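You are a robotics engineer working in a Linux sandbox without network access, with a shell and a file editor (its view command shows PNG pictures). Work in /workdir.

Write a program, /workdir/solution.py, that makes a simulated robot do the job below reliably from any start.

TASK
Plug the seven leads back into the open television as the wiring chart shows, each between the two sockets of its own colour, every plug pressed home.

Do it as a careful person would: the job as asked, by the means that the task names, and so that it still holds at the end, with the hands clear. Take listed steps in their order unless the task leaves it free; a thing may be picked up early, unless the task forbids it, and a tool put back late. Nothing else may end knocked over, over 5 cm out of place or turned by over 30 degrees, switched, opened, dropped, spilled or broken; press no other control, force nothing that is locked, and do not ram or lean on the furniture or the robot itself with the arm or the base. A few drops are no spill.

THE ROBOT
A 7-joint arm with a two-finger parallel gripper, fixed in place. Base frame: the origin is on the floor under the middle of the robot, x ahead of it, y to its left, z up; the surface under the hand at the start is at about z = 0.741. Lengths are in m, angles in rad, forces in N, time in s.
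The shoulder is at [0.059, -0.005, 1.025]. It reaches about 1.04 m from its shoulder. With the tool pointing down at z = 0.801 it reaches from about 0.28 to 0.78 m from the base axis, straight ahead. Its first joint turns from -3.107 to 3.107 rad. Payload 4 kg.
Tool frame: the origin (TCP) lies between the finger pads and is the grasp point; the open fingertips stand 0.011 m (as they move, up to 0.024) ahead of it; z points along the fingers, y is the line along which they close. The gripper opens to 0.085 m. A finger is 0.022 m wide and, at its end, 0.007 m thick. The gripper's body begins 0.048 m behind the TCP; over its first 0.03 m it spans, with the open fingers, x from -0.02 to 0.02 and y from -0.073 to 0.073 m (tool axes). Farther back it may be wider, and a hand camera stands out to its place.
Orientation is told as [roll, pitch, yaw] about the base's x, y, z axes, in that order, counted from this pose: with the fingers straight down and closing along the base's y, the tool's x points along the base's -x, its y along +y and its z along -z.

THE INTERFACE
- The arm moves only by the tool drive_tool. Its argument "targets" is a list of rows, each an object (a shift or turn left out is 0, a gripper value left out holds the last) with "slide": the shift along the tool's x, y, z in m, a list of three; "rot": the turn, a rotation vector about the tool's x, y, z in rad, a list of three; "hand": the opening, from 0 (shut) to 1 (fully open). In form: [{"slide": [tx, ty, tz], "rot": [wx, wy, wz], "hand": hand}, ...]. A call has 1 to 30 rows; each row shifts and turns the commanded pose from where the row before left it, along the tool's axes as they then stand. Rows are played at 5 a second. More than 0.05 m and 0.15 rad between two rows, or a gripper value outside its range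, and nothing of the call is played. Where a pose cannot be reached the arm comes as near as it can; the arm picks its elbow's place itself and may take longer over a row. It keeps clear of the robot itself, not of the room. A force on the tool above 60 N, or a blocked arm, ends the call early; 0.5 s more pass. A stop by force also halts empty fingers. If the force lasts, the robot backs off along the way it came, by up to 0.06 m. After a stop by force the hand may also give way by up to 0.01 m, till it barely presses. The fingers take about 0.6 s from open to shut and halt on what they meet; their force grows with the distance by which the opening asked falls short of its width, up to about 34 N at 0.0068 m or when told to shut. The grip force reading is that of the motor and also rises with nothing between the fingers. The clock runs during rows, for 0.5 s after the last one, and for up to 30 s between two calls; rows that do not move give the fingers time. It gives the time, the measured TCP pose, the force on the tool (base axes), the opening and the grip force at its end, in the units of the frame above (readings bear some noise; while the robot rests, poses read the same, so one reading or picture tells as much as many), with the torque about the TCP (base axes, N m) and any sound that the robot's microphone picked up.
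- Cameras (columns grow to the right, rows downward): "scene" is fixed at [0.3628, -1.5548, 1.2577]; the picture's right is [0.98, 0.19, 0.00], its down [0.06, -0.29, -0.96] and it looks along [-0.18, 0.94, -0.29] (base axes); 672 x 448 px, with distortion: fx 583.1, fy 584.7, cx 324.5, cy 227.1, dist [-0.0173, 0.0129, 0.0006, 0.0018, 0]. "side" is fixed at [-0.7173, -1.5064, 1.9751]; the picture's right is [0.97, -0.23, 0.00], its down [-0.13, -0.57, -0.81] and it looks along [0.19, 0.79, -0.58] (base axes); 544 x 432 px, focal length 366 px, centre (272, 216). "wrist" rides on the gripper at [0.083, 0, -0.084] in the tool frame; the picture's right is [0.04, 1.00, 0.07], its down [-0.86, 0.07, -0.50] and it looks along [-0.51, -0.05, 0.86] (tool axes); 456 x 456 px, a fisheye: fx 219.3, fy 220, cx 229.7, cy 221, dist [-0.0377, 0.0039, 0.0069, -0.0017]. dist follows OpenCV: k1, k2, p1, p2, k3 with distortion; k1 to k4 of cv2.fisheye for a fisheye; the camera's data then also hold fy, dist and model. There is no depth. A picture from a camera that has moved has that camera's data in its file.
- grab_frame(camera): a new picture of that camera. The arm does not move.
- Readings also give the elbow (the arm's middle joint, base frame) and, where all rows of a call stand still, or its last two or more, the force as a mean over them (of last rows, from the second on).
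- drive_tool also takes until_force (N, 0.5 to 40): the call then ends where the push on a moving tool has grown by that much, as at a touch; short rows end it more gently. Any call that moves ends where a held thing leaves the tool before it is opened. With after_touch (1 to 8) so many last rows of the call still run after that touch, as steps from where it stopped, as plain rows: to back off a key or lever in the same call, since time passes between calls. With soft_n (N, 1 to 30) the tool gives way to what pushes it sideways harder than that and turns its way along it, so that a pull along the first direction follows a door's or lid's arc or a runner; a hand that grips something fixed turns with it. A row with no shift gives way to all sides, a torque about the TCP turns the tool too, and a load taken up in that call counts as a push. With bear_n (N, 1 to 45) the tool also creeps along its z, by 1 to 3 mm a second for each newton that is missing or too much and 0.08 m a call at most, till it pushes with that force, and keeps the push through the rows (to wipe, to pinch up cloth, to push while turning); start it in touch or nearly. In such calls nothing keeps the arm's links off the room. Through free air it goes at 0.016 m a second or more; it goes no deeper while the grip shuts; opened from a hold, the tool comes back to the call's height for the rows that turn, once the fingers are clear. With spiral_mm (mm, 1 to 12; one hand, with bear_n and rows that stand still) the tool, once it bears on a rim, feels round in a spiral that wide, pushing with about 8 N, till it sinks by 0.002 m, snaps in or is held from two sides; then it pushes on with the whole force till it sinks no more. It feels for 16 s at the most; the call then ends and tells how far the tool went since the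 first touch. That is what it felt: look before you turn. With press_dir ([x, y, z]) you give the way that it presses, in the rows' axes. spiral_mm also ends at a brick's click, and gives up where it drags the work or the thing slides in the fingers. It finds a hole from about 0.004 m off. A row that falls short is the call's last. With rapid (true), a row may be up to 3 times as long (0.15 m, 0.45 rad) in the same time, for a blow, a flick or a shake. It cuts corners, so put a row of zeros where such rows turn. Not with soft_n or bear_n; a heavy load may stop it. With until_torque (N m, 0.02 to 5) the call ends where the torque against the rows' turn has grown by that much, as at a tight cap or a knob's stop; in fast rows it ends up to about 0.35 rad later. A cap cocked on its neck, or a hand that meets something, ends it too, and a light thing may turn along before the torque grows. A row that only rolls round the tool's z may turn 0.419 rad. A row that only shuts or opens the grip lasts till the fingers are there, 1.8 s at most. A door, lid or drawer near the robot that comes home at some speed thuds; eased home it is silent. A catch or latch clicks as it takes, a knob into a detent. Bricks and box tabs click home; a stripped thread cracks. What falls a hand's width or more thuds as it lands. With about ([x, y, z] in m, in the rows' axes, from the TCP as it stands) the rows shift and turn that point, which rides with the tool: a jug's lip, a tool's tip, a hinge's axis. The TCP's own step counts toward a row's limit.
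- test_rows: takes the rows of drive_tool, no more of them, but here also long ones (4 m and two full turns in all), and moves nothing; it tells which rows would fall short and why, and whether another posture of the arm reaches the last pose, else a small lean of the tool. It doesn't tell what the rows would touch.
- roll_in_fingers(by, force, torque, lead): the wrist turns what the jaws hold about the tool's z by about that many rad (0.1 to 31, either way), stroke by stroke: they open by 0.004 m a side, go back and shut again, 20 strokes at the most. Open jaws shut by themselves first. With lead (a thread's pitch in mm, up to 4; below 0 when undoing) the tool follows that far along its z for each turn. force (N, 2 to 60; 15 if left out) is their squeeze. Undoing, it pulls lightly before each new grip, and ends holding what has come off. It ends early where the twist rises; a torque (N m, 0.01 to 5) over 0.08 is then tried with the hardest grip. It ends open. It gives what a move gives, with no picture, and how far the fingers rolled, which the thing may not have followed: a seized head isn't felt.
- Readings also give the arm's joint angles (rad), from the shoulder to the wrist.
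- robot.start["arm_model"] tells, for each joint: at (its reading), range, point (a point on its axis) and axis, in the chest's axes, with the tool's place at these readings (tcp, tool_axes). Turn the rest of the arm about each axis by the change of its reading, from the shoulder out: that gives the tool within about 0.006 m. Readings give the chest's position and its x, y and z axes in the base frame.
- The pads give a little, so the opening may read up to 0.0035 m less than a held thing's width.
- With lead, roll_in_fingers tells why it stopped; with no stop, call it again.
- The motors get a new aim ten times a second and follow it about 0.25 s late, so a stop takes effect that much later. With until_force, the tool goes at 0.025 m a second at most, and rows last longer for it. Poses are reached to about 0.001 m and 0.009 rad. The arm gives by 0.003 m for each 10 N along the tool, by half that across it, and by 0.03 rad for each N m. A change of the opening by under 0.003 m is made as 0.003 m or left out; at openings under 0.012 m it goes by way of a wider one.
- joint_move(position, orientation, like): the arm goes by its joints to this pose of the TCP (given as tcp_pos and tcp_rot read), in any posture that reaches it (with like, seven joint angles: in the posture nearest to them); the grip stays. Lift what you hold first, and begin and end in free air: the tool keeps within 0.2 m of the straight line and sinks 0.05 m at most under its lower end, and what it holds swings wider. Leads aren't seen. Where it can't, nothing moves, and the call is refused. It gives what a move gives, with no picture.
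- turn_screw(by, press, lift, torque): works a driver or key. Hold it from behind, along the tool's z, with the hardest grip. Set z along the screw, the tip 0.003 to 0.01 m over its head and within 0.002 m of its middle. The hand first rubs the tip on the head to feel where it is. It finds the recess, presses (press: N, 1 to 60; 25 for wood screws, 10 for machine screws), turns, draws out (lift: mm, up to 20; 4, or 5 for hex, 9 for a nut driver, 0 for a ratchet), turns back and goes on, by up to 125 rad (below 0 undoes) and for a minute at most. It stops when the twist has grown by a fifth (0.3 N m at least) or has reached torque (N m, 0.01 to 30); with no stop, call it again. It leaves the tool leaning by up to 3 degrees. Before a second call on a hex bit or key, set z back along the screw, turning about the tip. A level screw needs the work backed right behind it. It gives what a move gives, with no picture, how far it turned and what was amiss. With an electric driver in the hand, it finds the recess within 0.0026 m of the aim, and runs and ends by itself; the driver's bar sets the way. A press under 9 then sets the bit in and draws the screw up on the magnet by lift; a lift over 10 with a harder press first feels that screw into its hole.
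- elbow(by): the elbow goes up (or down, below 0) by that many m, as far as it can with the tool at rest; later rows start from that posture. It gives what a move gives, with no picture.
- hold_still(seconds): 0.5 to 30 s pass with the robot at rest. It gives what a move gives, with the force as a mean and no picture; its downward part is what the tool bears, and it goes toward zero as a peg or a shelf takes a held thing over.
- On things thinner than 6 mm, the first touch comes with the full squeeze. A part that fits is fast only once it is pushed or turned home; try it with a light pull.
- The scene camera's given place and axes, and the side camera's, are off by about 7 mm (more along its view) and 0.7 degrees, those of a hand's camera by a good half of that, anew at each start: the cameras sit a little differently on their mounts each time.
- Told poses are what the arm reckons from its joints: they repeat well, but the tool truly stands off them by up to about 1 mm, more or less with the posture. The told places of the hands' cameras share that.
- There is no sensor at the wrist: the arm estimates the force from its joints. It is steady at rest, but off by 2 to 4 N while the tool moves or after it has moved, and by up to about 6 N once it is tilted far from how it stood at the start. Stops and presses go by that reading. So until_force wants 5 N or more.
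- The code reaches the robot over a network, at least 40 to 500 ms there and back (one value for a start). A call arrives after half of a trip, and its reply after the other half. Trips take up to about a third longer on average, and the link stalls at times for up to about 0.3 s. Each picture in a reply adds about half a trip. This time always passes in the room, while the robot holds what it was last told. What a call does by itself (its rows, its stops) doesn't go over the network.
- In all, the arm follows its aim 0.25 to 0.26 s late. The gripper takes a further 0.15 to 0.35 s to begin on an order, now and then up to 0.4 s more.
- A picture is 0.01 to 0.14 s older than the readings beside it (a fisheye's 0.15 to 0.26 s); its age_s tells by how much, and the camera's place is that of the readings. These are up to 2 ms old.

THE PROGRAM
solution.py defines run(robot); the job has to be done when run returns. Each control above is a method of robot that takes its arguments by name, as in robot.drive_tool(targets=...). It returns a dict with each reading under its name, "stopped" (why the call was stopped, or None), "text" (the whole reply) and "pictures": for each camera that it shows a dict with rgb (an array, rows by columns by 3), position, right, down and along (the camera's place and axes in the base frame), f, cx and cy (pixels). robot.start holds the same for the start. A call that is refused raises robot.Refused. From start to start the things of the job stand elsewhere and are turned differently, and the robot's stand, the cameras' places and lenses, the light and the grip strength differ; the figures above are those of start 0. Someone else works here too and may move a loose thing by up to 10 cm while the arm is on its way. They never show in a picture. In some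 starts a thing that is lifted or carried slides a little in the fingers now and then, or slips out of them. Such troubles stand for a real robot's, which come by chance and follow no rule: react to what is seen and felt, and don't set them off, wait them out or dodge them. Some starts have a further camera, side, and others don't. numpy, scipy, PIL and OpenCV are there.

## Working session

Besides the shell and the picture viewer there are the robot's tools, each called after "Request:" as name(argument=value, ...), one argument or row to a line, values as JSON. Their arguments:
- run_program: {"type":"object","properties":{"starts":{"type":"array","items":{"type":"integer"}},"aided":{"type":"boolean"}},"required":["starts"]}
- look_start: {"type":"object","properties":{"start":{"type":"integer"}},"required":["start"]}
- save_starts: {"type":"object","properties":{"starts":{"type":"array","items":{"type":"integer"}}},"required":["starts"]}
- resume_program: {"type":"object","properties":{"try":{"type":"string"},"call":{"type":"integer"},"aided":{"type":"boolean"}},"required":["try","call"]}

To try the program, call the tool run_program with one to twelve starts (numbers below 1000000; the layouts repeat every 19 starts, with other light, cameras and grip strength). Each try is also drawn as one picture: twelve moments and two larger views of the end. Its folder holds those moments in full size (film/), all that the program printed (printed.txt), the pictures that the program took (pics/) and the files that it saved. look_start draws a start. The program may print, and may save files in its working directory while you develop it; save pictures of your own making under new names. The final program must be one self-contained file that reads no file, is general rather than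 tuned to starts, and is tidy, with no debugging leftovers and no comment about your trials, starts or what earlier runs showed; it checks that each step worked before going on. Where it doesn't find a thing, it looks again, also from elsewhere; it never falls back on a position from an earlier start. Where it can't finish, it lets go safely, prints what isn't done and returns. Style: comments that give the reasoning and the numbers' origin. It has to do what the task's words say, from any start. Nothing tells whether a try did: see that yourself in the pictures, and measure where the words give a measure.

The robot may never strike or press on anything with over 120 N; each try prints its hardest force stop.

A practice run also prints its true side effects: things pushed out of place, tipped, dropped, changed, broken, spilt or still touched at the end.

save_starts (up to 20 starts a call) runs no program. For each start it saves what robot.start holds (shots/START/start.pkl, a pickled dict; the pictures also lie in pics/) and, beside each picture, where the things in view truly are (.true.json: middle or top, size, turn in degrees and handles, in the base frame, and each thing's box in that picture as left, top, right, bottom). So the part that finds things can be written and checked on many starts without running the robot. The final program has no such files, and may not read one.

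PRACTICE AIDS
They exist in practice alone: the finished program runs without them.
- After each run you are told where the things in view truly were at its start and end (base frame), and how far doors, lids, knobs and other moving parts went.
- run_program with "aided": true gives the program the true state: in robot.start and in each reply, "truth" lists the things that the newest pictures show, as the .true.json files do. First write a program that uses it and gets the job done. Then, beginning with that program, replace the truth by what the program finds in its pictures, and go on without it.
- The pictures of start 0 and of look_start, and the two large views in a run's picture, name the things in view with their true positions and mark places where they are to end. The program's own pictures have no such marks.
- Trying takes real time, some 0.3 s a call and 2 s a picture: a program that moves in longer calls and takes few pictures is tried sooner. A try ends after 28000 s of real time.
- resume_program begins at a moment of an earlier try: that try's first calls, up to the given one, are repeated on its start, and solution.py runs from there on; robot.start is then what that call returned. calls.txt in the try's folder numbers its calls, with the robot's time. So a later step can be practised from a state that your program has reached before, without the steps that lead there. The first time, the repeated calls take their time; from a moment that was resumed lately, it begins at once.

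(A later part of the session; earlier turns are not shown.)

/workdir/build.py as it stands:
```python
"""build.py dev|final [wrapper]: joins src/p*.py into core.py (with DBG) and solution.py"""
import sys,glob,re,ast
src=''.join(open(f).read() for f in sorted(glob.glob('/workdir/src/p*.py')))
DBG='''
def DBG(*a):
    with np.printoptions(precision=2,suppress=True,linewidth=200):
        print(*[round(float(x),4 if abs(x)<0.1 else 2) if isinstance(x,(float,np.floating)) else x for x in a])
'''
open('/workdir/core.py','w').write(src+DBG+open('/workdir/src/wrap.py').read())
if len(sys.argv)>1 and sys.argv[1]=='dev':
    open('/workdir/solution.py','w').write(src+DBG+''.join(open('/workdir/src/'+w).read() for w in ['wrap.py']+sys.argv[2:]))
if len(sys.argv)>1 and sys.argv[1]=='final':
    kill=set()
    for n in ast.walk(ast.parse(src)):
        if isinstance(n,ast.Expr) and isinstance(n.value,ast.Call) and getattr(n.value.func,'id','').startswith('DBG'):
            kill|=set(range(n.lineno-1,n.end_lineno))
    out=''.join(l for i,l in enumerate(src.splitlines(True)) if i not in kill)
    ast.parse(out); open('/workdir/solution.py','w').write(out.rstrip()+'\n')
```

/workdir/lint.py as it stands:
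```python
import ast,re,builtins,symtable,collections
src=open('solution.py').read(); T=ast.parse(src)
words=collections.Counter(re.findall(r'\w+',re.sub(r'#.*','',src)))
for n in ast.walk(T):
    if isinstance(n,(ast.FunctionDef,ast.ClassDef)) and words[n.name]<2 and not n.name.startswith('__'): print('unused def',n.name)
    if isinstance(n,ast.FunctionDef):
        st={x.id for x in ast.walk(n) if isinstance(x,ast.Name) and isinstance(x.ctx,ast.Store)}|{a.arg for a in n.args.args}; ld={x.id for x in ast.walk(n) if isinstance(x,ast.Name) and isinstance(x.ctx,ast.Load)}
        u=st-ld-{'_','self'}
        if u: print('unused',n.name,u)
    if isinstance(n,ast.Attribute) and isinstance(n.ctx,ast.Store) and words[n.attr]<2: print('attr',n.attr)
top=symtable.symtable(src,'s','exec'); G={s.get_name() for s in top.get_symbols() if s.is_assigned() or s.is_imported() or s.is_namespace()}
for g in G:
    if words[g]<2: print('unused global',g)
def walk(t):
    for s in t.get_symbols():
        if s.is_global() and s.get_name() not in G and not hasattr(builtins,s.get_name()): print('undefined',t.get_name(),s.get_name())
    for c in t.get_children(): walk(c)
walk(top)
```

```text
                                                                                                                                                                                                                                                                                                                                                                                                                                                                                                                                                                                                                                                                                                                                                                                                                                                                                                                                                                                                                                                                                                                                                                                                                                                       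                                                                                                                                                                                                                                                                                                                                                                                                                                                                                                                                                                                                                                                                                                                                                                                                                                                                                                                                                                                                                                                                                                                                                                                                                                                                                                                                           .

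start 99: the program ran to its end; ended at 1916 s after 986 calls; force stops 0; side effects: none; picture: runs/030_start99/film.png
truly, at the start (base frame, m): brown lead middle [0.581, -0.021, 0.752]; brown plug middle [0.486, 0.059, 0.754], turned -127.0 degrees; brown plug middle [0.68, -0.098, 0.753], turned -129.0 degrees; pink lead middle [0.578, 0.134, 0.75]; pink plug middle [0.455, 0.148, 0.753], turned -96.0 degrees; pink plug middle [0.702, 0.123, 0.753], turned -96.0 degrees; red lead middle [0.514, 0.101, 0.75]; red plug middle [0.388, 0.143, 0.753], turned -108.0 degrees; red plug middle [0.642, 0.062, 0.753], turned -108.0 degrees; blue lead middle [0.39, -0.598, 0.75]; blue plug middle [0.26, -0.611, 0.753], turned -84.0 degrees; blue plug middle [0.52, -0.583, 0.753], turned -84.0 degrees; green lead middle [0.555, 0.193, 0.75]; green plug middle [0.422, 0.213, 0.753], turned -98.0 degrees; green plug middle [0.687, 0.177, 0.753], turned -98.0 degrees; yellow lead middle [0.53, -0.498, 0.75]
truly, at the end (base frame, m): brown lead middle [0.495, -0.01, 0.809]; brown plug middle [0.44, -0.004, 0.793], turned -102.0 degrees; brown plug middle [0.515, -0.064, 0.794], turned 76.0 degrees; pink lead middle [0.625, -0.122, 0.825]; pink plug middle [0.575, -0.078, 0.794], turned 79.0 degrees; pink plug middle [0.619, -0.158, 0.793], turned 77.0 degrees; red lead middle [0.508, -0.223, 0.852]; red plug middle [0.534, -0.161, 0.793], turned -104.0 degrees; red plug middle [0.507, -0.267, 0.793], turned -102.0 degrees; blue lead middle [0.546, -0.291, 0.854]; blue plug middle [0.596, -0.25, 0.793], turned -103.0 degrees; blue plug middle [0.522, -0.325, 0.793], turned -103.0 degrees; green lead middle [0.41, -0.2, 0.85]; green plug middle [0.403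, -0.156, 0.794], turned 79.0 degrees; green plug middle [0.454, -0.255, 0.794], turned -103.0 degrees; yellow lead middle [0.405, -0.291, 0.848]
                                                                                                                                                                                                                                                                                                                                                                                                                                                                                                                                                                                                                                                                                                                                                                                                                                                                                                                                                                                                                                                                                                                                                                                                                                                                                                                                                                                                                                                                                                                                                                                                                                                                                                                                                                                                                                                                                                                                                                                                                                                                                                                                                                                                                                                                                                                                              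                                                                                                                                                                                                                                                    .

start 55: the program ran to its end; ended at 2150 s after 1061 calls; force stops 0; side effects: none; picture: runs/030_start55/film.png
truly, at the start (base frame, m): brown lead middle [0.58, 0.085, 0.747]; brown plug middle [0.464, 0.134, 0.75], turned -114.0 degrees; pink lead middle [0.6, 0.18, 0.749]; pink plug middle [0.477, 0.171, 0.75], turned -92.0 degrees; pink plug middle [0.716, 0.219, 0.75], turned -64.0 degrees; red lead middle [0.649, 0.175, 0.747]; red plug middle [0.521, 0.214, 0.75], turned -106.0 degrees; red plug middle [0.777, 0.139, 0.75], turned -105.0 degrees; blue lead middle [0.413, -0.548, 0.747]; blue plug middle [0.288, -0.51, 0.75], turned -106.0 degrees; blue plug middle [0.539, -0.584, 0.75], turned -106.0 degrees; green lead middle [0.535, 0.28, 0.747]; green plug middle [0.401, 0.278, 0.75], turned -88.0 degrees; green plug middle [0.668, 0.286, 0.75], turned -88.0 degrees; yellow lead middle [0.507, -0.411, 0.747]; yellow plug middle [0.382, -0.42, 0.75], turned -85.0 degrees
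truly, at the end (base frame, m): brown lead middle [0.459, 0.05, 0.855]; brown plug middle [0.495, 0.019, 0.79], turned 76.0 degrees; brown plug middle [0.421, 0.079, 0.79], turned 75.0 degrees; pink lead middle [0.57, -0.037, 0.85]; pink plug middle [0.599, -0.075, 0.791], turned 75.0 degrees; pink plug middle [0.555, 0.004, 0.79], turned -104.0 degrees; red lead middle [0.472, -0.13, 0.835]; red plug middle [0.487, -0.185, 0.791], turned 76.0 degrees; red plug middle [0.514, -0.078, 0.791], turned 74.0 degrees; blue lead middle [0.528, -0.209, 0.853]; blue plug middle [0.576, -0.168, 0.79], turned -103.0 degrees; blue plug middle [0.502, -0.242, 0.79], turned -102.0 degrees; green lead middle [0.425, -0.094, 0.832]; green plug middle [0.383, -0.074, 0.791], turned 73.0 degrees; green plug middle [0.434, -0.171, 0.791], turned -106.0 degrees; yellow lead middle [0.401, -0.163, 0.838]
                                                                                                                                                                                                                                                                                                                                                                                                                                                                                                                                                                                                                                                                                                                                                                                                                                                                                                                                                                                                                                                                                                                                                                                                                                                                                                                                                                                                                                                                                                                                                            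                                                                                                                                                                                                                                                                                                                                                                                                                                                                                                                                                                                                                                                                                                                                                                                                                                                                                                                                                                                                                                      .

start 74: the program ran to its end; ended at 1983 s after 942 calls; force stops 0; side effects: none; picture: runs/030_start74/film.png
truly, at the start (base frame, m): brown lead middle [0.58, 0.085, 0.745]; brown plug middle [0.464, 0.134, 0.748], turned -114.0 degrees; brown plug middle [0.696, 0.038, 0.748], turned -115.0 degrees; pink lead middle [0.6, 0.18, 0.747]; pink plug middle [0.477, 0.171, 0.748], turned -92.0 degrees; pink plug middle [0.716, 0.219, 0.748], turned -64.0 degrees; red lead middle [0.649, 0.175, 0.745]; red plug middle [0.521, 0.214, 0.748], turned -106.0 degrees; red plug middle [0.777, 0.139, 0.748], turned -105.0 degrees; blue lead middle [0.413, -0.548, 0.745]; blue plug middle [0.288, -0.51, 0.748], turned -106.0 degrees; blue plug middle [0.539, -0.584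, 0.748], turned -106.0 degrees; green lead middle [0.535, 0.28, 0.745]; green plug middle [0.401, 0.278, 0.748], turned -88.0 degrees; green plug middle [0.668, 0.286, 0.748], turned -88.0 degrees; yellow lead middle [0.507, -0.411, 0.745]
truly, at the end (base frame, m): brown lead middle [0.46, 0.05, 0.853]; brown plug middle [0.495, 0.019, 0.788], turned 76.0 degrees; brown plug middle [0.42, 0.079, 0.788], turned 75.0 degrees; pink lead middle [0.57, -0.038, 0.847]; pink plug middle [0.599, -0.075, 0.788], turned 74.0 degrees; pink plug middle [0.555, 0.004, 0.788], turned -104.0 degrees; red lead middle [0.477, -0.134, 0.843]; red plug middle [0.487, -0.185, 0.789], turned 75.0 degrees; red plug middle [0.514, -0.078, 0.788], turned 74.0 degrees; blue lead middle [0.528, -0.209, 0.85]; blue plug middle [0.576, -0.168, 0.788], turned -104.0 degrees; blue plug middle [0.502, -0.242, 0.788], turned -103.0 degrees; green lead middle [0.424, -0.095, 0.836]; green plug middle [0.383, -0.074, 0.789], turned 75.0 degrees; green plug middle [0.434, -0.171, 0.789], turned -104.0 degrees; yellow lead middle [0.404, -0.163, 0.834]
                                                                                                                                                                                                                                                                                                                                                                                                                                                                                                                                                                                                                                                                                                                                                                                                                                                                                                                                                                                                                                                                                                                                                                                                                                                                                                       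                                                                                                                                                                                                                                                                                                                                                                                                                                                                                                                                                                                                                                                                                                                                                                                                                                                                                                                                                                                                                                                                                                                                                                                                                                                                                           .

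start 93: the program ran to its end; ended at 1922 s after 918 calls; force stops 0; side effects: none; picture: runs/030_start93/film.png
truly, at the start (base frame, m): brown lead middle [0.58, 0.085, 0.741]; brown plug middle [0.464, 0.134, 0.744], turned -114.0 degrees; pink lead middle [0.6, 0.18, 0.743]; pink plug middle [0.477, 0.171, 0.744], turned -92.0 degrees; pink plug middle [0.716, 0.219, 0.744], turned -64.0 degrees; red lead middle [0.649, 0.176, 0.741]; red plug middle [0.521, 0.214, 0.744], turned -106.0 degrees; red plug middle [0.777, 0.139, 0.744], turned -105.0 degrees; blue lead middle [0.413, -0.548, 0.741]; blue plug middle [0.288, -0.51, 0.744], turned -106.0 degrees; blue plug middle [0.539, -0.584, 0.744], turned -106.0 degrees; green lead middle [0.535, 0.281, 0.741]; green plug middle [0.401, 0.278, 0.744], turned -88.0 degrees; green plug middle [0.668, 0.286, 0.744], turned -88.0 degrees; yellow lead middle [0.507, -0.411, 0.741]; yellow plug middle [0.382, -0.42, 0.744], turned -85.0 degrees
truly, at the end (base frame, m): brown lead middle [0.461, 0.053, 0.849]; brown plug middle [0.495, 0.019, 0.784], turned 76.0 degrees; brown plug middle [0.421, 0.079, 0.785], turned 75.0 degrees; pink lead middle [0.574, -0.022, 0.838]; pink plug middle [0.599, -0.076, 0.785], turned -103.0 degrees; pink plug middle [0.555, 0.005, 0.784], turned -105.0 degrees; red lead middle [0.495, -0.147, 0.84]; red plug middle [0.514, -0.078, 0.784], turned -106.0 degrees; red plug middle [0.487, -0.185, 0.784], turned -102.0 degrees; blue lead middle [0.528, -0.209, 0.847]; blue plug middle [0.576, -0.168, 0.784], turned -104.0 degrees; blue plug middle [0.502, -0.242, 0.784], turned -103.0 degrees; green lead middle [0.396, -0.115, 0.845]; green plug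 middle [0.383, -0.073, 0.784], turned 79.0 degrees; green plug middle [0.434, -0.172, 0.784], turned -104.0 degrees; yellow lead middle [0.379, -0.187, 0.847]
                                                                                                                                                                                                                                                                                                                                                                                                                                                                                                                                                                                                                                                                                                                                                                                                                                                                                                                                                                                                                                                                                                                                                                                                                                                                                                                                                                                                                                                                                                                                                                                                                                                                                                                                                                                                                                                                                                                                                                                                                                                                                                                                                                                                                                                                                                                                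                                                                                                                                                                                                                                                                  .

start 54: the program ran to its end; ended at 1748 s after 930 calls; force stops 0; side effects: none; picture: runs/030_start54/film.png
truly, at the start (base frame, m): brown lead middle [0.432, 0.095, 0.745]; brown plug middle [0.31, 0.126, 0.748], turned -104.0 degrees; brown plug middle [0.554, 0.067, 0.748], turned -104.0 degrees; pink lead middle [0.41, 0.167, 0.745]; pink plug middle [0.286, 0.172, 0.748], turned -92.0 degrees; pink plug middle [0.534, 0.162, 0.748], turned -94.0 degrees; red lead middle [0.512, 0.162, 0.747]; red plug middle [0.393, 0.217, 0.748], turned -124.0 degrees; red plug middle [0.641, 0.133, 0.748], turned -98.0 degrees; blue lead middle [0.371, -0.55, 0.746]; blue plug middle [0.25, -0.5, 0.75], turned -112.0 degrees; blue plug middle [0.493, -0.599, 0.748], turned -113.0 degrees; green lead middle [0.494, 0.24, 0.745]; green plug middle [0.36, 0.244, 0.748], turned -91.0 degrees; green plug middle [0.628, 0.239, 0.748], turned -91.0 degrees; yellow lead middle [0.316, -0.433, 0.745]
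truly, at the end (base frame, m): brown lead middle [0.3, 0.0, 0.839]; brown plug middle [0.362, -0.011, 0.789], turned 86.0 degrees; brown plug middle [0.28, 0.036, 0.788], turned -94.0 degrees; pink lead middle [0.452, -0.026, 0.829]; pink plug middle [0.424, -0.015, 0.788], turned 85.0 degrees; pink plug middle [0.48, -0.087, 0.789], turned -95.0 degrees; red lead middle [0.375, -0.176, 0.838]; red plug middle [0.388, -0.213, 0.789], turned 85.0 degrees; red plug middle [0.397, -0.104, 0.789], turned -93.0 degrees; blue lead middle [0.431, -0.228, 0.851]; blue plug middle [0.473, -0.182, 0.788], turned -95.0 degrees; blue plug middle [0.412, -0.267, 0.788], turned -94.0 degrees; green lead middle [0.301, -0.136, 0.835]; green plug middle [0.267, -0.121, 0.789], turned 84.0 degrees; green plug middle [0.333, -0.208, 0.789], turned -95.0 degrees; yellow lead middle [0.299, -0.206, 0.834]
                                                                                                                                                                                                                                                                                                                                                                                                                                                                                                                                                                                                                                                                                                                                                                                                                                                                                                                                                                                                                                                                                                                                                                                                                                                                                                                                                                                                                                                                                                                                                         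                                                                                                                                                                                                                                                                                                                                                                                                                                                                                                                                                                                                                                                                                                                                                                                                                                                                                                                                                                                                                                         .

start 73: the program ran to its end; ended at 2281 s after 1302 calls; force stops 0; side effects: none; picture: runs/030_start73/film.png
truly, at the start (base frame, m): brown lead middle [0.432, 0.095, 0.744]; brown plug middle [0.31, 0.126, 0.747], turned -104.0 degrees; brown plug middle [0.554, 0.066, 0.747], turned -104.0 degrees; pink lead middle [0.41, 0.166, 0.744]; pink plug middle [0.286, 0.172, 0.747], turned -92.0 degrees; pink plug middle [0.534, 0.162, 0.747], turned -94.0 degrees; red lead middle [0.512, 0.161, 0.746]; red plug middle [0.393, 0.217, 0.747], turned -124.0 degrees; red plug middle [0.641, 0.133, 0.747], turned -98.0 degrees; blue lead middle [0.371, -0.55, 0.744]; blue plug middle [0.25, -0.5, 0.749], turned -112.0 degrees; blue plug middle [0.493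, -0.599, 0.747], turned -113.0 degrees; green lead middle [0.494, 0.24, 0.744]; green plug middle [0.36, 0.244, 0.747], turned -91.0 degrees; green plug middle [0.628, 0.239, 0.747], turned -91.0 degrees; yellow lead middle [0.316, -0.433, 0.744]
truly, at the end (base frame, m): brown lead middle [0.307, -0.025, 0.835]; brown plug middle [0.372, -0.03, 0.787], turned 91.0 degrees; brown plug middle [0.285, 0.01, 0.787], turned -90.0 degrees; pink lead middle [0.458, -0.05, 0.842]; pink plug middle [0.496, -0.096, 0.788], turned -89.0 degrees; pink plug middle [0.434, -0.029, 0.787], turned -92.0 degrees; red lead middle [0.397, -0.194, 0.835]; red plug middle [0.415, -0.229, 0.787], turned 91.0 degrees; red plug middle [0.414, -0.12, 0.787], turned -88.0 degrees; blue lead middle [0.456, -0.242, 0.852]; blue plug middle [0.496, -0.192, 0.787], turned -90.0 degrees; blue plug middle [0.443, -0.281, 0.788], turned -90.0 degrees; green lead middle [0.344, -0.157, 0.815]; green plug middle [0.286, -0.147, 0.787], turned 88.0 degrees; green plug middle [0.359, -0.229, 0.789], turned -87.0 degrees; yellow lead middle [0.325, -0.266, 0.849]
                                                                                                                                                                                                                                                                                                                                                                                                                                                                                                                                                                                                                                                                                                                                                                                                                                                                                                                                                                                                                                                                                                                                                                                                                                                                                             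                                                                                                                                                                                                                                                                                                                                                                                                                                                                                                                                                                                                                                                                                                                                                                                                                                                                                                                                                                                                                                                                                                                                                                                                                                                                                                     .

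start 67: the program ran to its end; ended at 2000 s after 1005 calls; force stops 0; side effects: none; picture: runs/030_start67/film.png
truly, at the start (base frame, m): brown lead middle [0.448, 0.239, 0.743]; brown plug middle [0.322, 0.233, 0.746], turned -87.0 degrees; brown plug middle [0.574, 0.247, 0.746], turned -87.0 degrees; pink lead middle [0.549, 0.367, 0.743]; pink plug middle [0.431, 0.328, 0.746], turned -71.0 degrees; pink plug middle [0.666, 0.408, 0.746], turned -71.0 degrees; red lead middle [0.536, 0.274, 0.743]; red plug middle [0.404, 0.254, 0.746], turned -81.0 degrees; red plug middle [0.668, 0.296, 0.746], turned -81.0 degrees; blue lead middle [0.488, -0.406, 0.743]; blue plug middle [0.357, -0.409, 0.746], turned -88.0 degrees; blue plug middle [0.619, -0.4, 0.746], turned -88.0 degrees; green lead middle [0.544, 0.438, 0.743]; green plug middle [0.411, 0.424, 0.746], turned -83.0 degrees; green plug middle [0.676, 0.456, 0.746], turned -83.0 degrees; yellow lead middle [0.526, -0.298, 0.744]
truly, at the end (base frame, m): brown lead middle [0.357, 0.108, 0.837]; brown plug middle [0.421, 0.112, 0.786], turned 101.0 degrees; brown plug middle [0.33, 0.137, 0.786], turned -80.0 degrees; pink lead middle [0.512, 0.104, 0.835]; pink plug middle [0.555, 0.067, 0.786], turned 99.0 degrees; pink plug middle [0.483, 0.122, 0.786], turned -81.0 degrees; red lead middle [0.465, -0.009, 0.833]; red plug middle [0.496, -0.078, 0.786], turned 98.0 degrees; red plug middle [0.478, 0.03, 0.786], turned -79.0 degrees; blue lead middle [0.547, -0.099, 0.837]; blue plug middle [0.57, -0.028, 0.786], turned 101.0 degrees; blue plug middle [0.532, -0.124, 0.787], turned -80.0 degrees; green lead middle [0.406, -0.077, 0.829]; green plug middle [0.356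, -0.018, 0.787], turned 100.0 degrees; green plug middle [0.441, -0.087, 0.786], turned -81.0 degrees; yellow lead middle [0.394, -0.125, 0.847]
                                                                                                                                                                                                                                                                                                                                                                                                                                                                                                                                                                                                                                                                                                                                                                                                                                                                                                                                                                                                                                                                                                                                                                                                                                                                                                                                                                                                                                                                                                                                                                                                                                                                                                                                                                                                                                                                                                                                                                                                                                                                                                                                                                                                                                                                                                                                              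                                                                                                                                                                                                                                                    .

start 70: the program ran to its end; ended at 2421 s after 1346 calls; force stops 0; side effects: none; picture: runs/030_start70/film.png
truly, at the start (base frame, m): brown lead middle [0.582, 0.124, 0.737]; brown plug middle [0.456, 0.133, 0.739], turned -94.0 degrees; brown plug middle [0.708, 0.117, 0.739], turned -94.0 degrees; pink lead middle [0.728, 0.217, 0.737]; pink plug middle [0.604, 0.218, 0.739], turned -90.0 degrees; pink plug middle [0.852, 0.218, 0.739], turned -90.0 degrees; red lead middle [0.678, 0.163, 0.736]; red plug middle [0.545, 0.151, 0.739], turned -82.0 degrees; red plug middle [0.811, 0.177, 0.739], turned -84.0 degrees; blue lead middle [0.616, -0.467, 0.736]; blue plug middle [0.49, -0.432, 0.739], turned -108.0 degrees; blue plug middle [0.745, -0.479, 0.739], turned -88.0 degrees; green lead middle [0.734, 0.145, 0.736]; green plug middle [0.6, 0.144, 0.739], turned -88.0 degrees; green plug middle [0.868, 0.146, 0.739], turned -90.0 degrees; yellow lead middle [0.55, -0.453, 0.739]
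truly, at the end (base frame, m): brown lead middle [0.626, 0.055, 0.838]; brown plug middle [0.569, 0.083, 0.78], turned -102.0 degrees; brown plug middle [0.644, 0.024, 0.78], turned 78.0 degrees; pink lead middle [0.714, -0.013, 0.806]; pink plug middle [0.749, -0.07, 0.78], turned -100.0 degrees; pink plug middle [0.704, 0.01, 0.78], turned 79.0 degrees; red lead middle [0.643, -0.123, 0.848]; red plug middle [0.639, -0.18, 0.781], turned -103.0 degrees; red plug middle [0.664, -0.073, 0.78], turned 77.0 degrees; blue lead middle [0.702, -0.18, 0.831]; blue plug middle [0.654, -0.237, 0.78], turned -104.0 degrees; blue plug middle [0.728, -0.162, 0.781], turned 75.0 degrees; green lead middle [0.584, -0.09, 0.818]; green plug middle [0.534, -0.07, 0.78], turned 77.0 degrees; green plug middle [0.585, -0.168, 0.78], turned 76.0 degrees; yellow lead middle [0.546, -0.213, 0.82]
                                                                                                                                                                                                                                                                                                                                                                                                                                                                                                                                                                                                                                                                                                                                                                                                                                                                                                                                                                                                                                                                                                                                                                                                                                                                                                                                                                                                                                                                                                                                                                  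                                                                                                                                                                                                                                                                                                                                                                                                                                                                                                                                                                                                                                                                                                                                                                                                                                                                                                                                                                                                                                .

start 76: the program ran to its end; ended at 2163 s after 1398 calls; force stops 0; side effects: none; picture: runs/030_start76/film.png
truly, at the start (base frame, m): brown lead middle [0.448, 0.144, 0.752]; brown plug middle [0.325, 0.174, 0.754], turned -104.0 degrees; brown plug middle [0.57, 0.115, 0.754], turned -104.0 degrees; pink lead middle [0.473, 0.243, 0.752]; pink plug middle [0.352, 0.271, 0.754], turned -102.0 degrees; pink plug middle [0.594, 0.218, 0.754], turned -102.0 degrees; red lead middle [0.562, 0.161, 0.751]; red plug middle [0.439, 0.211, 0.754], turned -112.0 degrees; blue lead middle [0.329, -0.496, 0.751]; blue plug middle [0.202, -0.464, 0.754], turned -104.0 degrees; blue plug middle [0.456, -0.526, 0.754], turned -104.0 degrees; green lead middle [0.505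, 0.305, 0.751]; green plug middle [0.376, 0.341, 0.754], turned -105.0 degrees; green plug middle [0.635, 0.272, 0.754], turned -105.0 degrees; yellow lead middle [0.431, -0.425, 0.752]; yellow plug middle [0.309, -0.395, 0.754], turned -103.0 degrees
truly, at the end (base frame, m): brown lead middle [0.37, 0.038, 0.844]; brown plug middle [0.433, 0.024, 0.795], turned 84.0 degrees; brown plug middle [0.352, 0.074, 0.795], turned -96.0 degrees; pink lead middle [0.51, -0.002, 0.845]; pink plug middle [0.549, -0.057, 0.795], turned 82.0 degrees; pink plug middle [0.495, 0.017, 0.795], turned -97.0 degrees; red lead middle [0.445, -0.136, 0.843]; red plug middle [0.464, -0.07, 0.795], turned -98.0 degrees; red plug middle [0.452, -0.179, 0.795], turned -97.0 degrees; blue lead middle [0.493, -0.194, 0.854]; blue plug middle [0.538, -0.151, 0.795], turned 85.0 degrees; blue plug middle [0.473, -0.234, 0.795], turned -95.0 degrees; green lead middle [0.351, -0.12, 0.856]; green plug middle [0.334, -0.082, 0.795], turned 86.0 degrees; green plug middle [0.397, -0.173, 0.795], turned -97.0 degrees; yellow lead middle [0.363, -0.17, 0.843]
                                                                                                                                                                                                                                                                                                                                                                                                                                                                                                                                                                                                                                                                                                                                                                                                                                                                                                                                                                                                                                                                                                                                                                                                                                                                                             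                                                                                                                                                                                                                                                                                                                                                                                                                                                                                                                                                                                                                                                                                                                                                                                                                                                                                                                                                                                                                                                                                                                                                                                                                                                                                                     .
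```

```bash
cd /workdir && grep -hE 'lead:|All seven|Not plugged' runs/030_start*/printed.txt | sort | uniq -c; export OMP_NUM_THREADS=1 OPENBLAS_NUM_THREADS=1; python3 build.py final; python3 lint.py; awk 'length>100' solution.py; grep -c DBG solution.py; wc solution.py
```

```text
     12 All seven leads are plugged in.
      1 blue lead: its plug did not snap in
      1 blue lead: its plug sits badly in the fingers
      3 brown lead: its plug sits badly in the fingers
      1 green lead: its plug sits badly in the fingers
      1 green lead: its socket is not to be felt
      1 green lead: the fingers missed it
      1 green lead: the pads did not close flat on its plug
      1 pink lead: the pads did not close flat on its plug
      1 red lead: its plug did not snap in
      3 red lead: its plug slipped in the fingers
      3 red lead: the fingers missed it
unused def run
unused global run
0
  2601  16531 127973 solution.py
```

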